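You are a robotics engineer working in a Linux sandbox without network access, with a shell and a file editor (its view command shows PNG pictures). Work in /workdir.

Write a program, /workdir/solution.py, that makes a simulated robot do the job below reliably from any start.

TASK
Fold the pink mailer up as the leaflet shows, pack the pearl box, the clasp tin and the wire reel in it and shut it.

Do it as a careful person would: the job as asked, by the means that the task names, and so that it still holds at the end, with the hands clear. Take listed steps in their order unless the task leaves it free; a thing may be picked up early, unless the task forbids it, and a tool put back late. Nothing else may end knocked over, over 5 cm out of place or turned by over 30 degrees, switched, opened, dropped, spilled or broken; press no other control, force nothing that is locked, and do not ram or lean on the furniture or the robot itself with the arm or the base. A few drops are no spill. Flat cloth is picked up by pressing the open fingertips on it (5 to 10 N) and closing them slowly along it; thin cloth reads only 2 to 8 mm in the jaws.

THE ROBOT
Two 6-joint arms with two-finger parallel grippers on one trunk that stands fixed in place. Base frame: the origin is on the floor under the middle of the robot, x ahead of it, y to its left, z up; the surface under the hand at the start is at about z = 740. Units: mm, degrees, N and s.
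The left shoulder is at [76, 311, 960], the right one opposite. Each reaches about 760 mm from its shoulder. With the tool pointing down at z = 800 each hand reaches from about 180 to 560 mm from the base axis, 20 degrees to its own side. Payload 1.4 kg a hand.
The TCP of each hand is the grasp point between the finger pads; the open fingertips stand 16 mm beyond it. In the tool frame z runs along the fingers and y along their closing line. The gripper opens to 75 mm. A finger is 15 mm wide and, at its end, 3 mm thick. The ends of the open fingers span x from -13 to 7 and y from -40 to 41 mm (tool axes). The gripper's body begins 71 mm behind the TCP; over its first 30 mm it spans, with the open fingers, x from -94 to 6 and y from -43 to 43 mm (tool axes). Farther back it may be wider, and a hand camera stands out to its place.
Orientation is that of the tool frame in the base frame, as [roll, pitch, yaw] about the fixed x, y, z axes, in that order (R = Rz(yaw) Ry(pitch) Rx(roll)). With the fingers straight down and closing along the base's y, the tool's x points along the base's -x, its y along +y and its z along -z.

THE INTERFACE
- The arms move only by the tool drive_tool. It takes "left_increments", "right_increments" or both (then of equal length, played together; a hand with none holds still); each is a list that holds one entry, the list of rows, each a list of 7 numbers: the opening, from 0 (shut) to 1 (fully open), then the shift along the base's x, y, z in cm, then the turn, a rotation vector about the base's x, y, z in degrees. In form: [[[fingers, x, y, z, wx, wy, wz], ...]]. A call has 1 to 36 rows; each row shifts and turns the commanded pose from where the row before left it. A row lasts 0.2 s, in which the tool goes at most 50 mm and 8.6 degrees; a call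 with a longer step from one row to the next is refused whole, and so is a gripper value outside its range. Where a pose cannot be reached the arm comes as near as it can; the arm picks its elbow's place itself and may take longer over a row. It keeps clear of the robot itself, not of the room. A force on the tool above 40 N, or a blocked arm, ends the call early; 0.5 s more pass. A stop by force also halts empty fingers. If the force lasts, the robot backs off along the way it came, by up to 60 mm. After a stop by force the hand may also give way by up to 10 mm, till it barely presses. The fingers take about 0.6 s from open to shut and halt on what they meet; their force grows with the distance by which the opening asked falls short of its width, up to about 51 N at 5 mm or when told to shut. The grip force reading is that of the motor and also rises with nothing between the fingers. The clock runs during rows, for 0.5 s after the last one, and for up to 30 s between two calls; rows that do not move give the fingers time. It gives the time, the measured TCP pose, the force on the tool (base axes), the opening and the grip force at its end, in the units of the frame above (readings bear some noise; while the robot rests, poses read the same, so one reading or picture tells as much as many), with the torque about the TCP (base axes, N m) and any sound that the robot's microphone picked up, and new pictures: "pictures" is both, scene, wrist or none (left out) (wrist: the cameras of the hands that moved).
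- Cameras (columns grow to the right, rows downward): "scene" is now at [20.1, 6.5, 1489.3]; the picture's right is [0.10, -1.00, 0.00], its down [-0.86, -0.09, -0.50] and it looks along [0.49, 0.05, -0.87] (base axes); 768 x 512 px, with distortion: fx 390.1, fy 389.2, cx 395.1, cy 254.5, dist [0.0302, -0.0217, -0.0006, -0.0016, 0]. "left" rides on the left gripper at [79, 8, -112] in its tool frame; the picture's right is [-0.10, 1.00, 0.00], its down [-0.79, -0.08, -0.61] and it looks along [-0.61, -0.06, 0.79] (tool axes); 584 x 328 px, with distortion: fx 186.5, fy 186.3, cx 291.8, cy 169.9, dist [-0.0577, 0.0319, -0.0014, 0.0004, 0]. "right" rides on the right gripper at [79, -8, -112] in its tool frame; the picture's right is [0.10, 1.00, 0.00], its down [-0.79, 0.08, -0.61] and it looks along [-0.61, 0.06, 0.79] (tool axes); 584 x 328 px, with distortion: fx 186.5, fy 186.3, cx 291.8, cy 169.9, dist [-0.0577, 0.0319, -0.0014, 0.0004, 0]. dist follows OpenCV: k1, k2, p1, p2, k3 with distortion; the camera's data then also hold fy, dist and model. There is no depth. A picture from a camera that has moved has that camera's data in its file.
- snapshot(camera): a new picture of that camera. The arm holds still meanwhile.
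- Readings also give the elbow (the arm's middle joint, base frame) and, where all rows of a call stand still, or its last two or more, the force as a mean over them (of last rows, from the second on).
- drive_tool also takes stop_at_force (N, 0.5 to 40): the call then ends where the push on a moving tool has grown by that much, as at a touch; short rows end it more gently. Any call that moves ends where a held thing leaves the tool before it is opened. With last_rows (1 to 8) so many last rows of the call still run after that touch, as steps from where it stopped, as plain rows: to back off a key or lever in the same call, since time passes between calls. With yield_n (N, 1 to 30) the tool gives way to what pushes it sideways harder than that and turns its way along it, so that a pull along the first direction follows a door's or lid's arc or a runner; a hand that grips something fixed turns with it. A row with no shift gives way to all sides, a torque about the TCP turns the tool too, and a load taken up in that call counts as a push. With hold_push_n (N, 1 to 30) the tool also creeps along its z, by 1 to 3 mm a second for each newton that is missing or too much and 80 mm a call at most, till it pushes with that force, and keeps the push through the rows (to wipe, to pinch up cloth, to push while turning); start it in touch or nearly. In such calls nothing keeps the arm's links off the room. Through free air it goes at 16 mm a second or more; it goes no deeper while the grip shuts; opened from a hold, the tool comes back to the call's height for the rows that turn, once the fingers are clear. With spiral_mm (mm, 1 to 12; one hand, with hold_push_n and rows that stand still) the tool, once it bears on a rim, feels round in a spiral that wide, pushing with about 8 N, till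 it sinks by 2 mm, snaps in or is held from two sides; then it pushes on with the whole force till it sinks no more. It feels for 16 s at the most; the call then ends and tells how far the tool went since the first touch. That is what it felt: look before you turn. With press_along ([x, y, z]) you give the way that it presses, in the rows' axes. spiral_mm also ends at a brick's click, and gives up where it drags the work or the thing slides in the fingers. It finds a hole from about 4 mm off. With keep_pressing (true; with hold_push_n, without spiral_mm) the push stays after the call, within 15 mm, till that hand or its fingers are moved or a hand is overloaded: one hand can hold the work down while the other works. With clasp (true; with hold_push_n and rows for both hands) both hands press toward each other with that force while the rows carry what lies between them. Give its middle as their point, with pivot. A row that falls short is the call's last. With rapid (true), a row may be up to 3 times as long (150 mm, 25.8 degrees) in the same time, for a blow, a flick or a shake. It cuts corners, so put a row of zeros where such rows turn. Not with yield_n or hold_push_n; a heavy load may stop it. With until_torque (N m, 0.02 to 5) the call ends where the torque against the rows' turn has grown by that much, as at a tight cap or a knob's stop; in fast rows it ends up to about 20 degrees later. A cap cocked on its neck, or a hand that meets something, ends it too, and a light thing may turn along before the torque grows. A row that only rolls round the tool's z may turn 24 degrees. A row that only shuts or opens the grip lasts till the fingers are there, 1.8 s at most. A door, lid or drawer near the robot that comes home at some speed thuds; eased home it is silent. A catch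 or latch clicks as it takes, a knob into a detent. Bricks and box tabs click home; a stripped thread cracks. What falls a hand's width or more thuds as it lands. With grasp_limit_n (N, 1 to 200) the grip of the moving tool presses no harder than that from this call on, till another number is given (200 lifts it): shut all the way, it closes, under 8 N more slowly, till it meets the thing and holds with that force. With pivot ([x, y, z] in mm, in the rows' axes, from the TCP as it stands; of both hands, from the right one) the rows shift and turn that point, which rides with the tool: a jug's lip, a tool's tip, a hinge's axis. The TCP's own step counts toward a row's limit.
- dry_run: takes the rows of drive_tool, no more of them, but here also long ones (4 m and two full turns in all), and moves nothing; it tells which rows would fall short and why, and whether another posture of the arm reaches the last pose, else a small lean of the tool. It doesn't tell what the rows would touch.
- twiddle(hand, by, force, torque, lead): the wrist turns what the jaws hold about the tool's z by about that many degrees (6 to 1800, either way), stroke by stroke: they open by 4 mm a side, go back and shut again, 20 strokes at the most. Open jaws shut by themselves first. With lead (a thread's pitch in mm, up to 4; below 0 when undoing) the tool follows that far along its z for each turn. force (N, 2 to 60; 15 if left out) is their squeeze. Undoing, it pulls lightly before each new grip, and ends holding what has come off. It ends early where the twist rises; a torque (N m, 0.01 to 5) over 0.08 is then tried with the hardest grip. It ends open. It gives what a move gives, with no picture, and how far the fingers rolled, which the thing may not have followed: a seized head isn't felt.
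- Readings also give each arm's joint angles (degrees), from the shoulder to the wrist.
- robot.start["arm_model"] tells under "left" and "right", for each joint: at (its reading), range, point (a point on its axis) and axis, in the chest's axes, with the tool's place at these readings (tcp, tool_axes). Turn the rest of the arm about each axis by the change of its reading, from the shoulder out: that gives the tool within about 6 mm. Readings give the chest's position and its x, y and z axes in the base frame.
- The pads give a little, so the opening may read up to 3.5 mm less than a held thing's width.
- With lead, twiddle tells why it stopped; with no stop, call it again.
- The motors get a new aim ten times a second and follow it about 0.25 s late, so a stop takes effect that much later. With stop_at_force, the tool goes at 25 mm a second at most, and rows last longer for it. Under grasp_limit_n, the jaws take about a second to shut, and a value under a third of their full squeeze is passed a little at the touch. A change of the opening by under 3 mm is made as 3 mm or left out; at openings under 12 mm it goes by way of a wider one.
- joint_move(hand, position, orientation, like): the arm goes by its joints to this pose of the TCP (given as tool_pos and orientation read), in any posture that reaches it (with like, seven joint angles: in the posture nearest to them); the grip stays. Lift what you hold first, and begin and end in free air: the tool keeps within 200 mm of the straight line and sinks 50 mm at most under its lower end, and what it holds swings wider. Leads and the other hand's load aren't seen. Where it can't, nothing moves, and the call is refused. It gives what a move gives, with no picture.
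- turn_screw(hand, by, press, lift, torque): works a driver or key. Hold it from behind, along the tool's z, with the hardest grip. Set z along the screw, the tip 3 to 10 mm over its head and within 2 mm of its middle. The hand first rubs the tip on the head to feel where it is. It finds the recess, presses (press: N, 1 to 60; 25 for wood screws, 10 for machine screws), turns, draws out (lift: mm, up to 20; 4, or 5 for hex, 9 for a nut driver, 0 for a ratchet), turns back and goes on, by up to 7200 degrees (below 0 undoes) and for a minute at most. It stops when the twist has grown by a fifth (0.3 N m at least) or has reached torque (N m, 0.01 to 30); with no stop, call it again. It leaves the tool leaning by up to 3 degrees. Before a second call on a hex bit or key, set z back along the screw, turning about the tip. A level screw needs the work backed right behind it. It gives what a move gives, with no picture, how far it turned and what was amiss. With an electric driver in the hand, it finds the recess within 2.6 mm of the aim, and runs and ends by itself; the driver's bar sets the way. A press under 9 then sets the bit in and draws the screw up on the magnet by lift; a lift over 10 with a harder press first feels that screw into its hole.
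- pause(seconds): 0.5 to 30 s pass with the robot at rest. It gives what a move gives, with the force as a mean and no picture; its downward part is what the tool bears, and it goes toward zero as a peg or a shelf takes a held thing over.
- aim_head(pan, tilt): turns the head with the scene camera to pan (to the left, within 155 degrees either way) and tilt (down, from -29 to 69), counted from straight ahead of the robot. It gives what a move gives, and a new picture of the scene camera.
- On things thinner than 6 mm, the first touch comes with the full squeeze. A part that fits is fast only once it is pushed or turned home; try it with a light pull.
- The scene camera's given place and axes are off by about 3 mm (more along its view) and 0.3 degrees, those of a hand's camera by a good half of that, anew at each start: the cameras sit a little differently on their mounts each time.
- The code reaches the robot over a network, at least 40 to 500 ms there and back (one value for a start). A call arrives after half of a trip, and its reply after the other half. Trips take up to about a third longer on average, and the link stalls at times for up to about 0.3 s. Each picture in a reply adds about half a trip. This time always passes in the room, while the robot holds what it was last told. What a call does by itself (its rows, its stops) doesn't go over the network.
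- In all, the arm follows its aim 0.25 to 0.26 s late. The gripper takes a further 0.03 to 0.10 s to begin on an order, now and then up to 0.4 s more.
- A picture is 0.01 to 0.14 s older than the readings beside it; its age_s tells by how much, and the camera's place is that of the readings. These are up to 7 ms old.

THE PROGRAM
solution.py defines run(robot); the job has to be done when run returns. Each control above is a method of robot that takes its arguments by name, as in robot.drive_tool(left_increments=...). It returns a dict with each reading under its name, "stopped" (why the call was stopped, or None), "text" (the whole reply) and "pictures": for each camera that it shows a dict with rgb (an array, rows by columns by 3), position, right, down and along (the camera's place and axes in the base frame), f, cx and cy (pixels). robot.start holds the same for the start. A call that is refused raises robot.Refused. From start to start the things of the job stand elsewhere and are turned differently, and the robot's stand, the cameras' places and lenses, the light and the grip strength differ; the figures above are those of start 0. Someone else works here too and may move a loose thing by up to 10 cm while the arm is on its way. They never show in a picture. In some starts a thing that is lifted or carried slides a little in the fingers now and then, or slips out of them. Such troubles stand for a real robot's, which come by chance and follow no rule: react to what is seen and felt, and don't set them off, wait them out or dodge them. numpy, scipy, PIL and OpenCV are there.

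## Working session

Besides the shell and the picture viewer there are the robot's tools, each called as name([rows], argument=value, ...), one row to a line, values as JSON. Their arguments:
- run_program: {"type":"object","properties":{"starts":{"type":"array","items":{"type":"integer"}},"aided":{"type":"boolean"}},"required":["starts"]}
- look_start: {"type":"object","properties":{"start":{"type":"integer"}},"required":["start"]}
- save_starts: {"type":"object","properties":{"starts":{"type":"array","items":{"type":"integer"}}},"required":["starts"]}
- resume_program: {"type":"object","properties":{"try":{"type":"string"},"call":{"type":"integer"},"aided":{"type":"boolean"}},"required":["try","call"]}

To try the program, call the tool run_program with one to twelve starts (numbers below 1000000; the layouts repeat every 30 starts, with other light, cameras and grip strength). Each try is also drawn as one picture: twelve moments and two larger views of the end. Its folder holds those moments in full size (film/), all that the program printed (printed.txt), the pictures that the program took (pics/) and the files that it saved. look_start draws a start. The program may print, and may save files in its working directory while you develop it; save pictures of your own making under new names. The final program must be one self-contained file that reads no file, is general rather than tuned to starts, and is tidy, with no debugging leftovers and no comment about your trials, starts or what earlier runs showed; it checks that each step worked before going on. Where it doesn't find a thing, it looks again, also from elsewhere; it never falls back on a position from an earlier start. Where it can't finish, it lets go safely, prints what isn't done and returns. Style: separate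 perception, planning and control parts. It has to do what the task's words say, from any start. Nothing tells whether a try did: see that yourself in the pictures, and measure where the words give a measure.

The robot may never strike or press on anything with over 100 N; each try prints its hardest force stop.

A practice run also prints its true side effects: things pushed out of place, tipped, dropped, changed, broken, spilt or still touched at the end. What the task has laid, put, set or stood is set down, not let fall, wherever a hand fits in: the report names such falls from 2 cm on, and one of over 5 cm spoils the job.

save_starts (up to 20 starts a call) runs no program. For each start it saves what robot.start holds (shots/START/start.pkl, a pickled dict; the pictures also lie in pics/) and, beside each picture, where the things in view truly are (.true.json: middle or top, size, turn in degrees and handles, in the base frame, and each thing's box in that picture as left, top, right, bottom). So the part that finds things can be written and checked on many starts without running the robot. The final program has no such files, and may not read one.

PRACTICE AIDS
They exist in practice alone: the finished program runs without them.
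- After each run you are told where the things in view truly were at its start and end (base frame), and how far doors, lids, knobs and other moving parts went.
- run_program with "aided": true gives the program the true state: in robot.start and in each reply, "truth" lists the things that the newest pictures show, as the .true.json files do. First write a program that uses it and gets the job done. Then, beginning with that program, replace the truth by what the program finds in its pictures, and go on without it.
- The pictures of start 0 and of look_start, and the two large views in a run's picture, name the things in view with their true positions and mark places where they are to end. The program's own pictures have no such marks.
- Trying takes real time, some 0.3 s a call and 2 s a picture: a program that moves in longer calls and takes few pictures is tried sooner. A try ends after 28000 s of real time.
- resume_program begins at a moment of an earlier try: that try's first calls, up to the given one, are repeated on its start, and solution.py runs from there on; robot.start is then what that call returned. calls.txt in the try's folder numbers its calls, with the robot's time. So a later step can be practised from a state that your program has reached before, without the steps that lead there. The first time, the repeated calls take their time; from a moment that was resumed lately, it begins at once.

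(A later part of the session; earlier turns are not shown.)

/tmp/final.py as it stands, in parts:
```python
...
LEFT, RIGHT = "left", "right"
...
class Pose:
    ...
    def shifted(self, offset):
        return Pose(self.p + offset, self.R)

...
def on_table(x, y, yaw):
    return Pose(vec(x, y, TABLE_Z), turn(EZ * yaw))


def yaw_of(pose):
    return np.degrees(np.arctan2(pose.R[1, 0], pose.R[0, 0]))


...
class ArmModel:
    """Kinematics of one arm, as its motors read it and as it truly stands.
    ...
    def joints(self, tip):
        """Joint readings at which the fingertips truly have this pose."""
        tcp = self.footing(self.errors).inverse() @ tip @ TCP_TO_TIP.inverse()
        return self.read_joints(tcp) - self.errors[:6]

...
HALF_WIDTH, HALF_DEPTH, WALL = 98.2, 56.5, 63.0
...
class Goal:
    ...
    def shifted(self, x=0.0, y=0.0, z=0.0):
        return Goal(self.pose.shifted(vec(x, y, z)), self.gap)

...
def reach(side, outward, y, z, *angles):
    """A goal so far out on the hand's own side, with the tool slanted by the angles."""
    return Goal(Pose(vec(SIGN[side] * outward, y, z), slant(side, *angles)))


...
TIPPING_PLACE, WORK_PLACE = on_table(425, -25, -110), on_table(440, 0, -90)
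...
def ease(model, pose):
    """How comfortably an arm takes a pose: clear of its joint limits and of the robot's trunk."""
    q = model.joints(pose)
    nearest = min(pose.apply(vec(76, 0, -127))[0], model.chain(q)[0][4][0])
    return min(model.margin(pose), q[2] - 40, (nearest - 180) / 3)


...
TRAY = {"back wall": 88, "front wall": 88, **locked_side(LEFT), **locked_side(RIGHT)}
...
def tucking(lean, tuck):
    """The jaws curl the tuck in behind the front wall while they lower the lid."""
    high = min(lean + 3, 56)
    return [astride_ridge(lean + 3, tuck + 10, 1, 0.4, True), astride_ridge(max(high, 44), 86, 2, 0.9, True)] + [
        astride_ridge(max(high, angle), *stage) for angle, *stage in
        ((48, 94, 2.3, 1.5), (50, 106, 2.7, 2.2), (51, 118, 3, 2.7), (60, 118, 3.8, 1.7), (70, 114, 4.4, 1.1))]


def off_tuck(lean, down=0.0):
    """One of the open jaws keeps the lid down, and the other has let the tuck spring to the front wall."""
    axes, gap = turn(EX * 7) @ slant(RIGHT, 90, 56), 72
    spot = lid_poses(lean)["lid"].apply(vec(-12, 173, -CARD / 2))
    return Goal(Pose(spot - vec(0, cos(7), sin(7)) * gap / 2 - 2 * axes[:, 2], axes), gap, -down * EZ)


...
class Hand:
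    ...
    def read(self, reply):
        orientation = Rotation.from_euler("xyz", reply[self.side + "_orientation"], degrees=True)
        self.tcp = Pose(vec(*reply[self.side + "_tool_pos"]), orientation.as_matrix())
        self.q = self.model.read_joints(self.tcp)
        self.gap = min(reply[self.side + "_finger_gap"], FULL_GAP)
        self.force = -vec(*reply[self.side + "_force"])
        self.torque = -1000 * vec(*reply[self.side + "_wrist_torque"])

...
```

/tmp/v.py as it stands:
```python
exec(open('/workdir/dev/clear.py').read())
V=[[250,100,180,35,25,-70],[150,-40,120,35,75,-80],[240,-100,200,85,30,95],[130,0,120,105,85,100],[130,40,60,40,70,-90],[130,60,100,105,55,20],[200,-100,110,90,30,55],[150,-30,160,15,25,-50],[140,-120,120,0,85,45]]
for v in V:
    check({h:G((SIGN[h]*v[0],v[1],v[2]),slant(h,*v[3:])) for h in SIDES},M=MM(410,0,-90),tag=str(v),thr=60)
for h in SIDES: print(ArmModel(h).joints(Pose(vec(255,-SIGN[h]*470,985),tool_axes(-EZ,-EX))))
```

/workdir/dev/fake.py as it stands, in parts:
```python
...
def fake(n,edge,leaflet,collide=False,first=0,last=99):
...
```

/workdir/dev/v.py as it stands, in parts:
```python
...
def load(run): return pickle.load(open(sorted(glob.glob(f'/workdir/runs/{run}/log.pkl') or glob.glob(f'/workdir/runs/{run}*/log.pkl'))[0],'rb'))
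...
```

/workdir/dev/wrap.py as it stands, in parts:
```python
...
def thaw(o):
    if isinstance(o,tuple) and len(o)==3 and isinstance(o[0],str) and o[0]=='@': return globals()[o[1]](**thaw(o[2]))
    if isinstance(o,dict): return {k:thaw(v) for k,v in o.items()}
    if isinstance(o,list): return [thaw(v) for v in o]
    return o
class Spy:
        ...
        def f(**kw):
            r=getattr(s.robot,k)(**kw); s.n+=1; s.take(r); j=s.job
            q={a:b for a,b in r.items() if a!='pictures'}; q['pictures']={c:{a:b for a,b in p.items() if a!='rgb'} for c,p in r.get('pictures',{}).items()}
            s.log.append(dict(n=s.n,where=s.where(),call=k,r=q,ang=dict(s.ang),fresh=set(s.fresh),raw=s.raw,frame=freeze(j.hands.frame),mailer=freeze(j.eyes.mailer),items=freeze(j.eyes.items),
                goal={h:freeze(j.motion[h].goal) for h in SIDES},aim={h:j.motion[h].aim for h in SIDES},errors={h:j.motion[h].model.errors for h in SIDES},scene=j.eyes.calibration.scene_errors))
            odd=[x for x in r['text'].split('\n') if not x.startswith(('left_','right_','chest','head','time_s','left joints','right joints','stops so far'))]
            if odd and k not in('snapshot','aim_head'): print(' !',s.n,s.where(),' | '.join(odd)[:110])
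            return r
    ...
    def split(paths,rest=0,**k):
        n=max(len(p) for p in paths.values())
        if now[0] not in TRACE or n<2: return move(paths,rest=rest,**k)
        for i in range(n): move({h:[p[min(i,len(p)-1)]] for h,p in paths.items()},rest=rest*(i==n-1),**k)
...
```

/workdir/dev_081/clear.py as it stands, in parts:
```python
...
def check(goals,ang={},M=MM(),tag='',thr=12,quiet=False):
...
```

View /workdir/runs/144_start66/film.png

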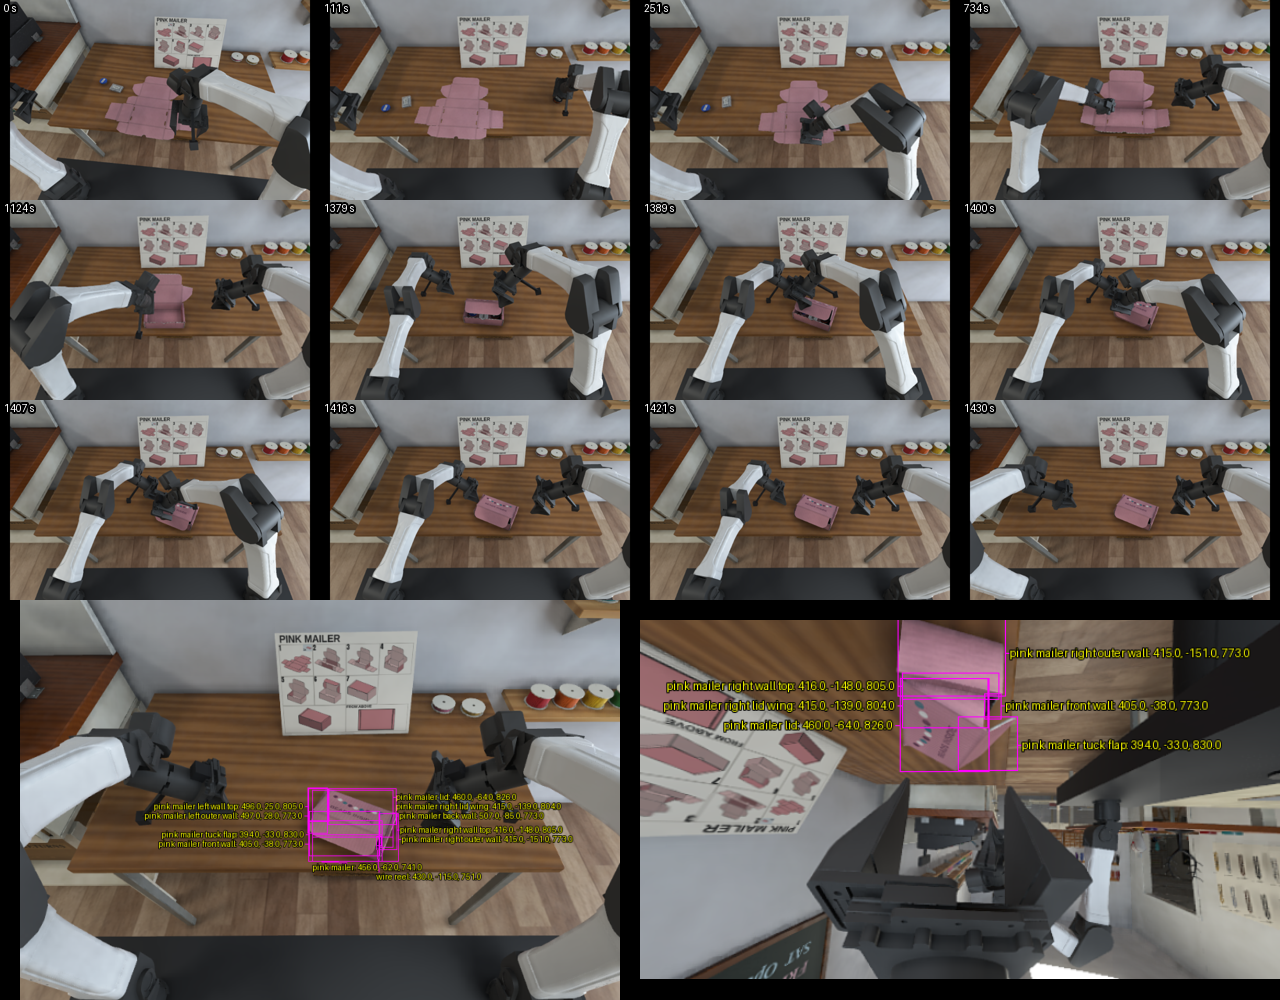

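```bash
cd /workdir && cat src/b_arm.py | sed -n 1,126p; sed -n 140,175p src/e_planning.py; cat dev/fake.py; sed -n '/^def backstop/,/^def astride/p' runs/140_start26/solution.py
```

```text
# ======================================================================================
# Model of an arm
# ======================================================================================

JOINT_LOW = vec(-148, -88, 20, -88, 2, -118)
JOINT_HIGH = vec(173, 118, 175, 88, 178, 118)
JOINT_STIFFNESS = vec(80, 80, 80, 10, 10, 10) * 1000 * np.pi / 180    # N mm per degree
JOINT_FRICTION = vec(0.12, 0.37, 0.22, 0.29, 0.27, 0.2)                # degrees of lag
UNSEEN_FLEX = 0.06    # share of a joint's wind-up that lies beyond its motor's reading
UPPER_ARM, FOREARM, WRIST_LINK = 264.0, vec(-60, 0, 245), 74.0
WRIST_TO_TCP = vec(44.2, 0, 166.2)
TCP_TO_TIP = Pose(vec(3, 0, 15))
FULL_GAP = 75.0


SPHERE = np.array([unit(v) for v in product((-1, 0, 1), repeat=3) if any(v)])
TRUNK = np.array(list(product((-100, 158), (-380, 380), (878, 895))), float)


def padded(points, radius):
    """Points whose convex hull is that of the given ones, grown by a radius."""
    return (np.array(points, float)[:, None] + radius * SPHERE).reshape(-1, 3)


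class ArmModel:
    """Kinematics of one arm, as its motors read it and as it truly stands.

    The errors are six joint offsets, the shift and tilt of the arm's foot, and the
    shift and tilt of the hand camera on its mount.
    """

    ERROR_SPREAD = vec(1.2, 2, 2.5, 3, 2, 2, 5, 5, 4, 0.8, 0.8, 1.7, 1.7, 2.2, 0.2, 0.2)

    def __init__(self, side):
        self.sign = SIGN[side]
        self.foot = vec(60, -300 * self.sign, 960)
        self.errors = np.zeros(16)

    def chain(self, q):
        """Points on the six joint axes, the axes, and the TCP's pose."""
        R = turn(EZ * self.sign * q[0])
        shoulder, pitch_axis = self.foot + 20 * R[:, 0], R[:, 1]
        R = R @ turn(EY * q[1])
        elbow = shoulder + UPPER_ARM * R[:, 2]
        R = R @ turn(EY * q[2])
        wrist = elbow + R @ FOREARM
        R = R @ turn(EY * q[3])
        knuckle, swing_axis = wrist + WRIST_LINK * R[:, 2], self.sign * R[:, 0]
        R = R @ turn(EX * self.sign * (q[4] - 90)) @ turn(EZ * self.sign * q[5])
        points = np.array([self.foot, shoulder, elbow, wrist, knuckle, knuckle])
        axes = np.array([self.sign * EZ, pitch_axis, pitch_axis, pitch_axis, swing_axis,
                         self.sign * R[:, 2]])
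        return points, axes, Pose(knuckle + R @ WRIST_TO_TCP, R)

    def read_tcp(self, q):
        return self.chain(q)[2]

    def read_joints(self, tcp):
        """Joint angles for a TCP pose as it is read; a pose too far off gives a straight elbow."""
        knuckle = tcp.p - tcp.R @ WRIST_TO_TCP - self.foot
        heading = np.degrees(np.arctan2(knuckle[1], knuckle[0]))
        plane = turn(EZ * heading)
        along = plane.T @ tcp.R[:, 2]
        pitch = np.degrees(np.arctan2(along[0], along[2])) % 360
        swing = -np.degrees(np.arcsin(np.clip(along[1], -1, 1)))
        wrist = plane.T @ knuckle - 20 * EX - WRIST_LINK * vec(sin(pitch), 0, cos(pitch))
        forearm = np.linalg.norm(FOREARM)
        bend = np.arccos(np.clip((wrist @ wrist - UPPER_ARM ** 2 - forearm ** 2)
                                 / (2 * UPPER_ARM * forearm), -1, 1))
        shoulder = np.degrees(np.arctan2(wrist[0], wrist[2])
                              - np.arctan2(forearm * np.sin(bend), UPPER_ARM + forearm * np.cos(bend)))
        elbow = np.degrees(bend + np.arctan2(-FOREARM[0], FOREARM[2]))
        roll = (plane @ turn(EY * pitch) @ turn(EX * swing)).T @ tcp.R
        return vec(self.sign * heading, shoulder, elbow, pitch - shoulder - elbow,
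                   90 + self.sign * swing, self.sign * np.degrees(np.arctan2(roll[1, 0], roll[0, 0])))

    def footing(self, errors):
        tilt = turn([errors[9], errors[10], 0])
        return Pose(self.foot + errors[6:9] - tilt @ self.foot, tilt)

    def tip(self, q, errors=None):
        """True pose of the point between the fingertips at these joint readings."""
        errors = self.errors if errors is None else errors
        return self.footing(errors) @ self.read_tcp(q + errors[:6]) @ TCP_TO_TIP

    def joints(self, tip):
        """Joint readings at which the fingertips truly have this pose."""
        tcp = self.footing(self.errors).inverse() @ tip @ TCP_TO_TIP.inverse()
        return self.read_joints(tcp) - self.errors[:6]

    def camera(self, q, mount, errors=None):
        """True pose of the hand camera, whose given pose in the tool's frame is mount."""
        errors = self.errors if errors is None else errors
        true_mount = Pose(mount.p + errors[11:14], mount.R @ turn([errors[14], errors[15], 0]))
        return self.tip(q, errors) @ TCP_TO_TIP.inverse() @ true_mount

    def bodies(self, q, gap, margin):
        """Convex hulls round the two fingers, the gripper's body, and the parts behind it."""
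        points, axes, _ = self.chain(q + self.errors[:6])
        _, shoulder, elbow, wrist, knuckle, _ = self.footing(self.errors).apply(points)
        hand = [padded([(x, side * (gap / 2 + y), z) for y, x, z in
                        ((0, 4, 0), (0, -5, 0), (3, 4, 0), (3, -5, 0), (0, 4, -87), (0, -88, -87),
                         (19, 4, -87), (19, -88, -87))], margin) for side in (-1, 1)]
        hand += [padded(list(product((-97, 3), (-46, 46), (-117, -87))), margin),
                 padded([(-47, 0, -130), (-47, 0, -215)], 34 + margin),
                 padded([(0, 0, -150), (76, -8 * self.sign, -138)], 24 + margin)]
        swing_motor = knuckle - self.sign * axes[4] * 85
        return [self.tip(q).apply(part) for part in hand] + [
            padded(ends, radius + margin) for ends, radius in
            (((knuckle, swing_motor), 40), ((knuckle, wrist), 48), ((wrist, elbow), 58), ((elbow, shoulder), 58))]

    def margin(self, tip):
        """Degrees that the joints have left to their limits at this pose."""
        q = self.joints(tip)
        return min((q - JOINT_LOW).min(), (JOINT_HIGH - q).min())

    def jacobian(self, q, point):
        """Shift of a point on the tool (mm) and turn of the tool per degree of each joint."""
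        points, axes, _ = self.chain(q)
        return np.vstack([np.radians(np.cross(axes, point - points)).T, axes.T])

    def wind_up(self, q, force, point):
        """How far the soft joints must be aimed past q to exert this force at this point."""
        return np.degrees(self.jacobian(q, point)[:3].T @ force) / JOINT_STIFFNESS



def pointing(heading, elevation):
    ahead = vec(cos(heading), sin(heading), 0)
    return tool_axes(ahead * cos(elevation) - EZ * sin(elevation), -ahead)


def ease(model, pose):
    """How comfortably an arm takes a pose: clear of its joint limits and of the robot's trunk."""
    q = model.joints(pose)
    nearest = min(pose.apply(vec(76, 0, -127))[0], model.chain(q)[0][4][0])
    return min(model.margin(pose), q[2] - 40, (nearest - 180) / 3)


def slide_tracks(model, spots, frames, table, elevations):
    """The tracks that one hand can follow with a spot of the blank, as (elevation, poses).

    A slanted finger digs in if it is pushed ahead, so it then points inward, across its way.
    """
    for spot in spots:
        points = np.array([frame.apply(spot) for frame in frames])
        if max(table.edge + 28, 280) < points[:, 0].min() and points[:, 0].max() < table.leaflet - 90:
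            straight, (x, y, _) = heading_from(model, points.mean(0)), points[-1] - points[0]
            headings = sorted((straight, straight + 45 * model.sign),
                              key=lambda heading: max(0.5 * np.hypot(x, y), x * cos(heading) + y * sin(heading)))
            for elevation, heading in product(elevations, headings):
                poses = [Pose(p, pointing(heading if elevation < 70 else straight, elevation)) for p in points]
                if min(ease(model, pose) for pose in poses) > 12:
                    yield elevation, poses
                    break


def plan_slide(models, mailer, target, table):
    """In the robot's frame: poses of two fingertips that drag the blank as far as they can, or None."""
    poses = mailer.placements()
    spots = [spot for name, spot in OUTER_SPOTS + OTHER_SPOTS * int(mailer.angles["back wall"] < 10)
             if poses[name].apply(spot)[2] < 3 * CARD]
import sys,pickle,json,glob,functools,collections
exec(open('/tmp/final.py').read())
np.set_printoptions(precision=0, suppress=True, linewidth=200)
src=open('/workdir/dev/clear.py').read(); exec(src[src.index('def MM'):src.index('import itertools')])
LAY={}
for s in range(30):
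    t=json.load(open(glob.glob(f'/workdir/shots/{s}/pics/*scene*.true.json')[0])); t=t['things'] if isinstance(t,dict) else t
    LAY[s]={x['name']:x for x in t}
def where():
    f=sys._getframe()
    while f:
        if isinstance(f.f_locals.get('self'),Job) and f.f_code.co_name not in('work','look','<lambda>','play','aim'): return f.f_code.co_name
        f=f.f_back
class Robot:
    Refused=KeyError
    def __init__(s,n): s.start=pickle.load(open(f'/workdir/shots/{n}/start.pkl','rb')); s.t=0
    def pause(s,seconds): s.t+=seconds
    def aim_head(s,**k): pass
def fake(n,edge,leaflet,collide=False,first=0,last=99):
    R=Robot(n); job=Job(R); L=LAY[n]; e=job.eyes; m=L['pink mailer']; e.table=Table(edge,leaflet); e.mailer=Mailer(on_table(*m['centre'][:2],m['yaw'])); job.hands.frame=e.mailer.frame
    for it in e.items: it.pose=on_table(*L[it.name]['centre'][:2],L[it.name]['yaw'])
    def look(expected=None,cameras=()): e.mailer=e.mailer.folded(expected or {})
    e.look=look; e.mailer_has_moved=lambda: False; e.spot=lambda c,i: []; job.holds=lambda s,i: True; job.calibrate=lambda v: None
    worst=collections.defaultdict(lambda:(99,)); hits=collections.defaultdict(lambda:(99,)); low=[]; counts=collections.Counter(); mode=['move']
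    def play(aims,rest=0,**o):
        w=where(); R.t+=0.2*(max(len(a) for a in aims.values())+rest)+0.8; counts['calls']+=1
        if collide and mode[0]=='swing':
            for k in range(0,max(len(a) for a in aims.values()),1):
                G={h:Goal(e.mailer.frame.inverse()@job.motion[h].model.tip(aims[h][k][0] if h in aims else job.motion[h].model.joints(job.motion[h].goal.pose)),round(job.motion[h].goal.gap)) for h in SIDES}
                for d,nm in check(G,e.mailer.angles,e.mailer.frame,quiet=True)[:3]:
                    if 'joint' not in nm and (nm[0]+'.'!=nm[:2] or {'l':LEFT,'r':RIGHT}[nm[0]] in aims): hits[w,nm]=min(hits[w,nm],(round(d),k,len(list(aims.values())[0])))
        for h,a in aims.items():
            H=job.motion[h]; H.aim=a[-1][0]; H.q=H.model.joints(H.goal.pose); H.gap=H.goal.gap
            if w=='pinch_up' and H.gap==0: H.gap=66
    job.motion._play=play; job.motion.settle=lambda *a,**k: None
    sw=job.motion._swing
    def swing(g,**o): mode[0]='swing'; sw(g,**o); mode[0]='move'
    job.motion.travel=swing
    Hand.tip=property(lambda H: H.goal.pose if hasattr(H,"goal") else H.model.tip(H.q))
    for h in SIDES:
        def aim(goal,H=job.motion[h],h=h):
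            q=H.model.joints(goal.pose); w=where(); mg=min(H.model.margin(goal.pose),q[2]-35); k=(w,h[0]); worst[k]=min(worst[k],(round(mg),tuple(int(v) for v in q)))
            if w not in('pick','set_down'):
                for B in H.model.bodies(q,goal.gap,0)[:5]: low.extend([(*p[:2],w) for p in B[B[:,2]<762]])
            return Hand.aim_for(H,goal)
        job.motion[h].aim_for=aim
    drag=job.drag
    def fdrag(tr):
        drag(tr); a,b=[np.array([tr[h][k].p for h in SIDES]) for k in (0,-1)]; ang=lambda p: np.degrees(np.arctan2(*(p[1]-p[0])[1::-1]))
        e.mailer=e.mailer.placed(e.mailer.frame.turned(EZ*(ang(b)-ang(a)),a[0]).shifted(b[0]-a[0])); counts['drags']+=1
    job.drag=fdrag
    sd=job.set_down; parks=[]
    def fsd(s,i,spot): sd(s,i,spot); parks.append((i.name[:5],*map(int,spot[:2])))
    job.set_down=fsd
    err=''
    for i,(name,step) in enumerate(job.steps()):
        if i==0: job.hands.rest(clear_of_table); continue
        if i>last: break
        try: step()
        except (Failure,Setback) as x: err=f'FAIL {i} {x}'; break
    return dict(err=err,worst=worst,hits=hits,low=low,counts=counts,t=R.t,parks=parks)
if __name__=='__main__':
    for edge,leaf in ((190,674),(340,815)):
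        r=fake(8 if edge==190 else 16,edge,leaf,True); print(edge,r['err'],r['counts'],r['t'],r['parks'])
        print(' joints',[(k,v) for k,v in r['worst'].items() if v[0]<10])
        print(' hits',[(k,v) for k,v in r['hits'].items() if v[0]<12])
        P=np.array([p[:2] for p in r['low']]); print(' low',P.min(0),P.max(0),{p[2] for p in r['low'] if abs(p[1])>300})
def backstop():
    """The left finger's flank behind the back wall, to keep the box from sliding away."""
    spot = reach(LEFT, 35, HALF_DEPTH + 6, 48, 96, 34, 30)
    return Hold(LEFT, spot, [spot.shifted(-140, 10, 55), spot.shifted(-70, 12, 15), spot.shifted(y=10)])


def astride_ridge(lean, tuck, down=0.0, inward=0.0, wide=False):
```

```bash
cd /workdir && cat dev/clear.py | sed -n '/^def MM/,/^import itertools/p'; cat > /tmp/bs.py <<'P'
exec(open('/workdir/dev/fake.py').read().split("if __name__")[0])
m=ArmModel(LEFT)
frames=[on_table(x,y,a) for x in(430,445,462) for y in(-15,15) for a in(-97,-83)]
for az,el,roll in ((96,34,30),(96,45,30),(96,55,30),(100,55,0),(96,62,30),(110,55,20),(96,55,60)):
    spot=reach(LEFT,32,HALF_DEPTH+6,48,az,el,roll)
    o=[]
    for sh in ((0,0,0),(0,10,0),(-30,16,45),(-60,20,80),(-70,12,15),(-140,10,55)):
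        g=spot.shifted(*sh); o.append(round(min(ease(m,f@g.pose) for f in frames)))
    print(az,el,roll,o,m.joints(WORK_PLACE@spot.pose))
    for st in tucking(45,62)[::3]+[off_tuck(76)]:
        print('   ',[(round(d),n) for d,n in check({LEFT:spot,RIGHT:st},{**TRAY,'lid':55,'tuck':100,'left lid wing':88,'right lid wing':88},WORK_PLACE,quiet=True) if not n.startswith('r.')][:4])
P
python3 /tmp/bs.py
```

```text
def MM(cx=400,cy=0,yaw=-90): return Pose(vec(cx,cy,740),turn(EZ*yaw))
def _box(x,y,z,st=9):
    g=[np.linspace(a,b,max(2,int((b-a)/st)+2)) for a,b in (x,y,z)]
    P=np.stack(np.meshgrid(*g),-1).reshape(-1,3); m=np.zeros(len(P),bool)
    for k,(a,b) in enumerate((x,y,z)): m|=(P[:,k]==a)|(P[:,k]==b)
    return P[m]
def _cyl(a,b,r,st=12):
    a=vec(*a);b=vec(*b);d=unit(b-a);u=unit(np.cross(d,vec(.3,.5,.81)));v=np.cross(d,u)
    return np.array([a+(b-a)*t+r*(u*cos(p)+v*sin(p)) for t in np.linspace(0,1,int(np.linalg.norm(b-a)/st)+2) for p in np.linspace(0,360,max(4,int(6.3*r/st)),endpoint=False)])
import functools
@functools.lru_cache(None)
def hand_parts(h,gap):
    def fing(ds):
        F=[]
        for d in ds:
            th=3+d*0.17
            for x in np.linspace(-5-0.95*d,4,int(d/7)+3):
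                for y in (0,th):
                    F+=[(x,gap/2+y,-d),(x,-gap/2-y,-d)]
        return np.array(F)
    cy=-8*SIGN[h]
    return dict(tip=fing([0,4,8]),finger=fing(np.linspace(16,87,13)),body=_box((-97,3),(-43,43),(-117,-87)),motor=_cyl((-47,0,-117),(-47,0,-215),31),
                cam=np.vstack([_box((62,92),(cy-13,cy+13),(-150,-124)),_cyl((-20,0,-150),(70,cy,-138),5)]))
def hand_pts(h,g,M):
    m=ArmModel(h); w=M@g.pose; q=m.joints(w); pts=m.chain(q)[0]; Mi=M.inverse()
    P={k:g.pose.apply(v) for k,v in hand_parts(h,g.gap).items()}
    P['wrist']=Mi.apply(_cyl(pts[4]+0.35*(pts[4]-pts[3]),pts[3]+0.4*(pts[3]-pts[4]),36)); P['fore']=Mi.apply(_cyl(pts[3],pts[3]+0.8*(pts[2]-pts[3]),36,18))
    ax=m.chain(q)[1][4]*-SIGN[h]
    P['j5']=Mi.apply(_cyl(pts[4]+ax*30,pts[4]+ax*100,31))
    return P,q
def pdist(P,name,pose):
    L=pose.inverse().apply(P); O=PANELS[name].outline[:,:2]; A=O; B=np.roll(O,-1,0); E=B-A; D=L[:,None,:2]-A
    t=np.clip((D*E).sum(-1)/(E*E).sum(-1),0,1); d=np.linalg.norm(D-t[...,None]*E,axis=-1).min(1)
    ins=(((A[:,1]>L[:,1:2])!=(B[:,1]>L[:,1:2]))&(L[:,:1]<A[:,0]+(L[:,1:2]-A[:,1])*E[:,0]/(E[:,1]+1e-9))).sum(1)%2==1
    d[ins]=0; r=np.hypot(d,L[:,2]).min()-1.5
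    z=L[ins,2]
    if len(z) and z.min()<0<z.max() and r<5: r=-min(-z.min(),z.max())
    return r
def check(goals,ang={},M=MM(),tag='',thr=12,quiet=False):
    from scipy.spatial import cKDTree
    pl=Mailer(M).folded(ang).placements(); H={}; out=[]; o=''
    OL={n:pl[n].apply(PANELS[n].outline) for n in PANELS}; lo={n:v.min(0) for n,v in OL.items()}; hi={n:v.max(0) for n,v in OL.items()}
    for h,g in goals.items():
        H[h],q=hand_pts(h,g,M); m=ArmModel(h); w=g.seen_from(M); d=1.06*m.wind_up(q,w.force,w.pose.apply(w.contact))
        mg=min(m.margin(w.pose),(q+d-JOINT_LOW).min(),(JOINT_HIGH-q-d).min(),q[2]-35)
        o+=f' {h[0]} q{q} mg{mg:.0f} wind{np.linalg.norm(m.read_tcp(q).p-m.read_tcp(q+d).p):.0f}'; out.append((mg+5,h[0]+'.joint'))
        for k,P in H[h].items():
            if k=='tip': continue
            lo_,hi_=P.min(0),P.max(0)
            if k!='finger': out.append((P[:,2].min(),f'{h[0]}.{k}-table'))
            W=M.apply(P); out.append((np.hypot(np.maximum(W[:,0]-156,0),np.maximum(abs(W[:,2]-886)-7,0)).min(),f'{h[0]}.{k}-plate'))
            for n in PANELS:
                if ((lo[n]-hi_)>35).any() or ((lo_-hi[n])>35).any(): continue
                if k=='finger' and pl[n].apply(PANELS[n].outline)[:,2].max()<4: continue
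                out.append((pdist(P,n,pl[n])+(5 if k=='finger' else 0),f'{h[0]}.{k}-{n}'))
    if len(H)==2:
        T={k:cKDTree(v) for k,v in H[RIGHT].items()}
        for a,P in H[LEFT].items():
            for b in T: out.append((T[b].query(P)[0].min()-10,f'{a}-{b}'))
    for h,g in goals.items():
        w=M@g.pose; out.append(((w.apply(vec(76,0,-127))[0]-170)/2,h[0]+'.camx')); mm=ArmModel(h); out.append(((mm.chain(mm.joints(w))[0][4][0]-175)/2,h[0]+'.wx'))
    out.sort()
    if not quiet: print(tag,o,'|',', '.join(f'{n} {d:.0f}' for d,n in out if d<thr and 'joint' not in n))
    return out
import itertools
96 34 30 [-26, -26, -26, -26, -26, -26] [ 17.  60.  67.  38.  35. -41.]
    [(3, 'l.finger-back wall'), (3, 'l.finger-lid'), (18, 'l.finger-left lid wing'), (22, 'l.body-left lid wing')]
    [(3, 'l.finger-back wall'), (3, 'l.finger-lid'), (18, 'l.finger-left lid wing'), (22, 'l.body-left lid wing')]
    [(3, 'l.finger-back wall'), (3, 'l.finger-lid'), (18, 'l.finger-left lid wing'), (22, 'l.body-left lid wing')]
    [(3, 'l.finger-back wall'), (3, 'l.finger-lid'), (18, 'l.finger-left lid wing'), (22, 'l.body-left lid wing')]
96 45 30 [-26, -26, -26, -26, -26, -26] [ 20.  60.  61.  45.  47. -41.]
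    [(3, 'l.finger-back wall'), (3, 'l.finger-lid'), (16, 'body-finger'), (27, 'l.finger-left lid wing')]
    [(3, 'l.finger-back wall'), (3, 'l.finger-lid'), (21, 'body-finger'), (27, 'l.finger-left lid wing')]
    [(3, 'l.finger-back wall'), (3, 'l.finger-lid'), (27, 'l.finger-left lid wing'), (27, 'l.body-lid')]
    [(3, 'l.finger-back wall'), (3, 'l.finger-lid'), (27, 'l.finger-left lid wing'), (27, 'l.body-lid')]
96 55 30 [-26, -26, -26, -26, -26, -26] [ 23.  62.  54.  53.  57. -40.]
    [(3, 'l.finger-back wall'), (5, 'l.finger-lid'), (7, 'body-finger'), (22, 'body-body')]
    [(3, 'l.finger-back wall'), (5, 'l.finger-lid'), (11, 'body-finger'), (24, 'l.joint')]
    [(3, 'l.finger-back wall'), (5, 'l.finger-lid'), (24, 'l.joint'), (32, 'l.body-lid')]
    [(3, 'l.finger-back wall'), (5, 'l.finger-lid'), (24, 'l.joint'), (27, 'body-finger')]
100 55 0 [-26, -26, -26, -26, -26, -26] [ 24.  57.  62.  51.  56. -73.]
    [(-9, 'body-finger'), (-6, 'finger-finger'), (4, 'l.finger-lid'), (5, 'l.finger-back wall')]
    [(-9, 'body-finger'), (-1, 'finger-finger'), (4, 'l.finger-lid'), (5, 'l.finger-back wall')]
    [(4, 'l.finger-lid'), (5, 'l.finger-back wall'), (14, 'body-finger'), (22, 'body-body')]
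    [(-7, 'body-finger'), (4, 'l.finger-lid'), (5, 'l.finger-back wall'), (6, 'body-body')]
96 62 30 [-26, -26, -26, -26, -26, -26] [ 25.  64.  47.  59.  64. -38.]
    [(1, 'body-finger'), (2, 'l.finger-lid'), (3, 'l.finger-back wall'), (11, 'motor-finger')]
    [(2, 'l.finger-lid'), (3, 'l.finger-back wall'), (6, 'body-finger'), (16, 'fore-j5')]
    [(2, 'l.finger-lid'), (3, 'l.finger-back wall'), (17, 'l.joint'), (32, 'body-finger')]
    [(2, 'l.finger-lid'), (3, 'l.finger-back wall'), (17, 'l.joint'), (21, 'body-finger')]
110 55 20 [-26, -26, -26, -26, -26, -26] [ 24.  71.  35.  71.  55. -66.]
    [(-9, 'body-finger'), (4, 'body-body'), (5, 'l.finger-back wall'), (5, 'l.finger-lid')]
    [(-1, 'body-finger'), (5, 'l.finger-back wall'), (5, 'l.finger-lid'), (5, 'l.joint')]
    [(5, 'l.finger-back wall'), (5, 'l.finger-lid'), (5, 'l.joint'), (35, 'l.body-lid')]
    [(5, 'l.finger-back wall'), (5, 'l.finger-lid'), (5, 'l.joint'), (20, 'body-finger')]
96 55 60 [-26, -26, -26, -26, -26, -26] [ 21.  68.  45.  57.  56. -12.]
    [(3, 'l.finger-lid'), (3, 'l.finger-back wall'), (15, 'l.joint'), (25, 'body-finger')]
    [(3, 'l.finger-lid'), (3, 'l.finger-back wall'), (15, 'l.joint'), (25, 'body-finger')]
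    [(3, 'l.finger-lid'), (3, 'l.finger-back wall'), (15, 'l.joint'), (30, 'l.finger-left lid wing')]
    [(3, 'l.finger-lid'), (3, 'l.finger-back wall'), (15, 'l.joint'), (30, 'l.finger-left lid wing')]
```

```bash
cd /workdir && cat > /tmp/bs.py <<'P'
exec(open('/workdir/dev/fake.py').read().split("if __name__")[0])
m=ArmModel(LEFT)
frames=[on_table(x,y,a) for x in(430,445,462) for y in(-15,15) for a in(-97,-83)]
for out,az,el,roll in ((32,88,34,30),(32,82,34,30),(32,82,42,30),(45,82,42,30),(45,76,42,30),(45,76,42,10),(45,70,42,20),(55,76,48,20)):
    spot=reach(LEFT,out,HALF_DEPTH+8,48,az,el,roll)
    o=[]
    for sh in ((0,0,0),(0,10,0),(-30,12,45),(-60,10,80),(-70,12,15)):
        g=spot.shifted(*sh); o.append(round(min(ease(m,f@g.pose) for f in frames)))
    print(out,az,el,roll,o,m.joints(WORK_PLACE@spot.pose))
    for st in tucking(45,62)[:1]:
        print('   ',[(round(d),n) for d,n in check({LEFT:spot,RIGHT:st},{**TRAY,'lid':42,'tuck':70,'left lid wing':88,'right lid wing':88},WORK_PLACE,quiet=True) if not n.startswith('r.')][:4])
P
python3 /tmp/bs.py; python3 - <<'P'
exec(open('/workdir/dev/v.py').read().split("if __name__")[0])
for d in sorted(glob.glob('/workdir/runs/1[3-4]*/log.pkl')):
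    L=pickle.load(open(d,'rb')); E=[e for e in L['log'] if e['where']=='tuck_in' and 'left_tool_pos' in e['r']]
    if E and L['log'][0]['n']<5: f=thaw(E[0]['frame']); print(f.p[:2],round(yaw_of(f)),end='; ')
P
```

```text
32 88 34 30 [11, 4, -4, -16, -5] [ 17.  54.  80.  21.  38. -29.]
    [(1, 'l.finger-back wall'), (2, 'l.finger-lid'), (5, 'l.body-left lid wing'), (5, 'l.body-lid')]
32 82 34 30 [25, 19, 15, 10, 15] [ 17.  50.  88.  10.  41. -20.]
    [(-1, 'l.finger-back wall'), (-1, 'l.body-left lid wing'), (-1, 'l.body-lid'), (0, 'l.finger-lid')]
32 82 42 30 [17, 11, 6, 2, 10] [ 19.  51.  81.  21.  49. -22.]
    [(1, 'l.finger-lid'), (1, 'l.finger-back wall'), (4, 'l.body-lid'), (7, 'l.body-left lid wing')]
45 82 42 30 [18, 12, 7, 1, 10] [ 18.  50.  83.  21.  48. -24.]
    [(1, 'l.finger-lid'), (1, 'l.finger-back wall'), (5, 'l.body-left lid wing'), (5, 'l.body-lid')]
45 76 42 30 [28, 23, 19, 15, 21] [ 18.  47.  89.  13.  51. -17.]
    [(-1, 'l.finger-back wall'), (-1, 'l.finger-lid'), (0, 'l.body-lid'), (1, 'l.body-left lid wing')]
45 76 42 10 [34, 29, 26, 22, 28] [ 20.  45.  93.  11.  52. -35.]
    [(-3, 'l.finger-back wall'), (-2, 'body-finger'), (-2, 'l.finger-lid'), (1, 'l.body-lid')]
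45 70 42 20 [38, 33, 31, 28, 33] [ 20.  44.  96.   5.  55. -19.]
    [(-8, 'l.body-lid'), (-7, 'l.body-left lid wing'), (-2, 'l.finger-lid'), (-2, 'l.finger-back wall')]
55 76 48 20 [25, 19, 15, 11, 19] [ 20.  47.  86.  21.  56. -28.]
    [(0, 'l.finger-back wall'), (0, 'l.finger-lid'), (4, 'l.body-lid'), (4, 'l.body-left lid wing')]
[450.  -3.] -88; [450.  -5.] -88; [454.  -4.] -83; [464.   0.] -83; [449.  -3.] -92; [449.  -4.] -91; [452.  -1.] -93; [449.  -2.] -90; [449.  -2.] -91; [452.  -1.] -94; [450.  -4.] -93; [451.  -3.] -93; [455.  -3.] -92; [447.   1.] -89; [453.  -1.] -90; [448.  -1.] -88; [452.  -2.] -92; [449.  -1.] -93; [449.  -2.] -92; [449.  -2.] -91; [448.  -1.] -90; [451.  -5.] -90; [454.  -2.] -92; [455.   1.] -95; [443.   2.] -90; 
```

```bash
cd /workdir && cat > /tmp/bs.py <<'P'
exec(open('/workdir/dev/fake.py').read().split("if __name__")[0])
m=ArmModel(LEFT)
frames=[on_table(x,y,a) for x,y,a in ((450,-3,-88),(464,0,-83),(455,1,-95),(460,-8,-96),(443,2,-90),(440,10,-84))]
for out,y,az,el,roll in ((40,9,86,40,30),(45,10,84,42,30),(45,10,84,42,40),(45,10,82,44,40),(50,11,82,46,30),(50,11,80,46,40)):
    spot=reach(LEFT,out,HALF_DEPTH+y,48,az,el,roll)
    o=[]
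    for sh in ((0,0,0),(0,10,0),(-30,12,45),(-60,5,80)):
        g=spot.shifted(*sh); o.append(round(min(ease(m,f@g.pose) for f in frames)))
    print(out,az,el,roll,o,m.joints(WORK_PLACE@spot.pose))
    for st in tucking(45,62)[:1]:
        print('   ',[(round(d),n) for d,n in check({LEFT:spot,RIGHT:st.shifted(12)},{**TRAY,'lid':42,'tuck':70,'left lid wing':88,'right lid wing':88},WORK_PLACE,quiet=True) if not n.startswith('r.')][:5])
P
python3 /tmp/bs.py; cat src/d3_eyes.py
```

```text
40 86 40 30 [16, 9, 3, 2] [ 18.  53.  78.  25.  45. -28.]
    [(3, 'l.finger-back wall'), (4, 'l.finger-lid'), (7, 'l.body-left lid wing'), (7, 'l.body-lid'), (13, 'l.finger-left lid wing')]
45 84 42 30 [18, 11, 6, 4] [ 18.  52.  79.  25.  47. -27.]
    [(3, 'l.finger-back wall'), (4, 'l.finger-lid'), (8, 'l.body-left lid wing'), (8, 'l.body-lid'), (12, 'l.finger-left lid wing')]
45 84 42 40 [14, 7, 1, -1] [ 17.  53.  77.  26.  47. -18.]
    [(3, 'l.finger-lid'), (4, 'l.finger-back wall'), (13, 'l.body-left lid wing'), (13, 'l.body-lid'), (14, 'l.finger-left lid wing')]
45 82 44 40 [16, 9, 4, 3] [ 18.  52.  78.  25.  50. -15.]
    [(3, 'l.finger-back wall'), (3, 'l.finger-lid'), (13, 'l.body-lid'), (13, 'l.body-left lid wing'), (15, 'l.finger-left lid wing')]
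50 82 46 30 [17, 11, 5, 4] [ 18.  51.  78.  27.  51. -26.]
    [(4, 'l.finger-lid'), (4, 'l.finger-back wall'), (10, 'l.body-left lid wing'), (10, 'l.body-lid'), (13, 'l.finger-left lid wing')]
50 80 46 40 [17, 11, 6, 5] [ 18.  52.  79.  26.  52. -14.]
    [(4, 'l.finger-back wall'), (4, 'l.finger-lid'), (14, 'l.finger-left lid wing'), (14, 'l.body-lid'), (14, 'l.body-left lid wing')]
class Eyes:
    """Takes the pictures, and keeps what they have shown of the table, the mailer and the items."""

    SCENE, TILT = "scene", 55

    def __init__(self, robot, hands):
        self.robot, self.hands = robot, hands
        self.calibration = Calibration({side: hand.model for side, hand in hands.items()})
        self.table = self.mailer = self.backdrop = None
        self.items = things_to_pack()

    def turn_head(self, pan=0):
        self.robot.aim_head(pan=pan, tilt=self.TILT)

    def sight(self, camera, reply=None):
        """A picture, placed as the calibration has it, with the robot's own parts masked."""
        picture = Picture((reply or self.robot.snapshot(camera=camera))["pictures"][camera])
        placing = len(self.calibration.placings)
        if camera == self.SCENE:
            sighting = Sighting(None, None, picture.camera, picture, placing)
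            picture.hide([TRUNK])
        else:
            hand = self.hands[camera]
            sighting = Sighting(camera, hand.q, hand.tcp.inverse() @ picture.camera, picture, placing)
        picture.camera = self.calibration.camera(sighting)
        for side, hand in self.hands.items():
            picture.hide(hand.model.bodies(hand.q, hand.gap, 3)[:3] if side == camera
                         else hand.model.bodies(hand.q, hand.gap, 8))
        return sighting

    def mailer_sight(self, camera, reply=None):
        """As sight, with the items and the leaflet's pink drawings masked as well."""
        sighting = self.sight(camera, reply)
        sighting.picture.hide([padded(item.corners(), 4) for item in self.items if item.pose])
        if camera == self.SCENE:
            sighting.picture.clear[self.backdrop] = 0
        return sighting

    def survey(self):
        """Finds the table and the flat blank; says whether the blank is in view."""
        picture = self.sight(self.SCENE).picture
        self.table = find_table(picture)
        foot = picture.project(vec(self.table.leaflet + 5, 0, TABLE_Z))[1]
        pink = cv2.dilate((picture.pink > 0.3).astype(np.uint8), np.ones((5, 5), np.uint8)) > 0
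        self.backdrop = pink & (np.arange(len(pink)) < foot)[:, None]
        picture.clear[self.backdrop] = 0
        self.mailer = search_mailer(picture, Mailer(None), range(0, 360, 30))
        return self.mailer is not None and mismatch(mailer_view(picture, self.mailer), self.mailer) < 0.2

    def calibrate(self, sightings):
        """Learns from sightings of the blank where it now lies."""
        self.calibration.placings.append(self.mailer.frame)
        self.calibration.learn(sightings)
        self.mailer = self.mailer.placed(self.calibration.placings[-1])

    def look(self, expected=None, cameras=()):
        """Finds the mailer again, and measures the creases for which new angles are expected."""
        scene, creases = self.mailer_sight(self.SCENE).picture, list(expected or ())
        guesses = [self.mailer.folded(expected), self.mailer] if expected else [self.mailer]
        mailer = locate_mailer(scene, guesses, creases)
        views = [mailer_view(scene, mailer)]
        if creases:
            close = [mailer_view(self.mailer_sight(side).picture, mailer, 100, 2) for side in cameras]
            mailer = measure_creases(views + close, mailer, guesses, creases)
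        self.mailer = fit_mailer(views, mailer, grains=(2, 1))

    def mailer_has_moved(self):
        return has_moved(self.mailer_sight(self.SCENE).picture, self.mailer)

    def spot(self, camera, items):
        """Notes where a new picture shows the items; gives back those that it does not show."""
        poses = find_items(self.sight(camera).picture, items, self.table)
        for item in items:
            item.pose = poses.get(item.name, item.pose)
        return [item for item in items if item.name not in poses]
```

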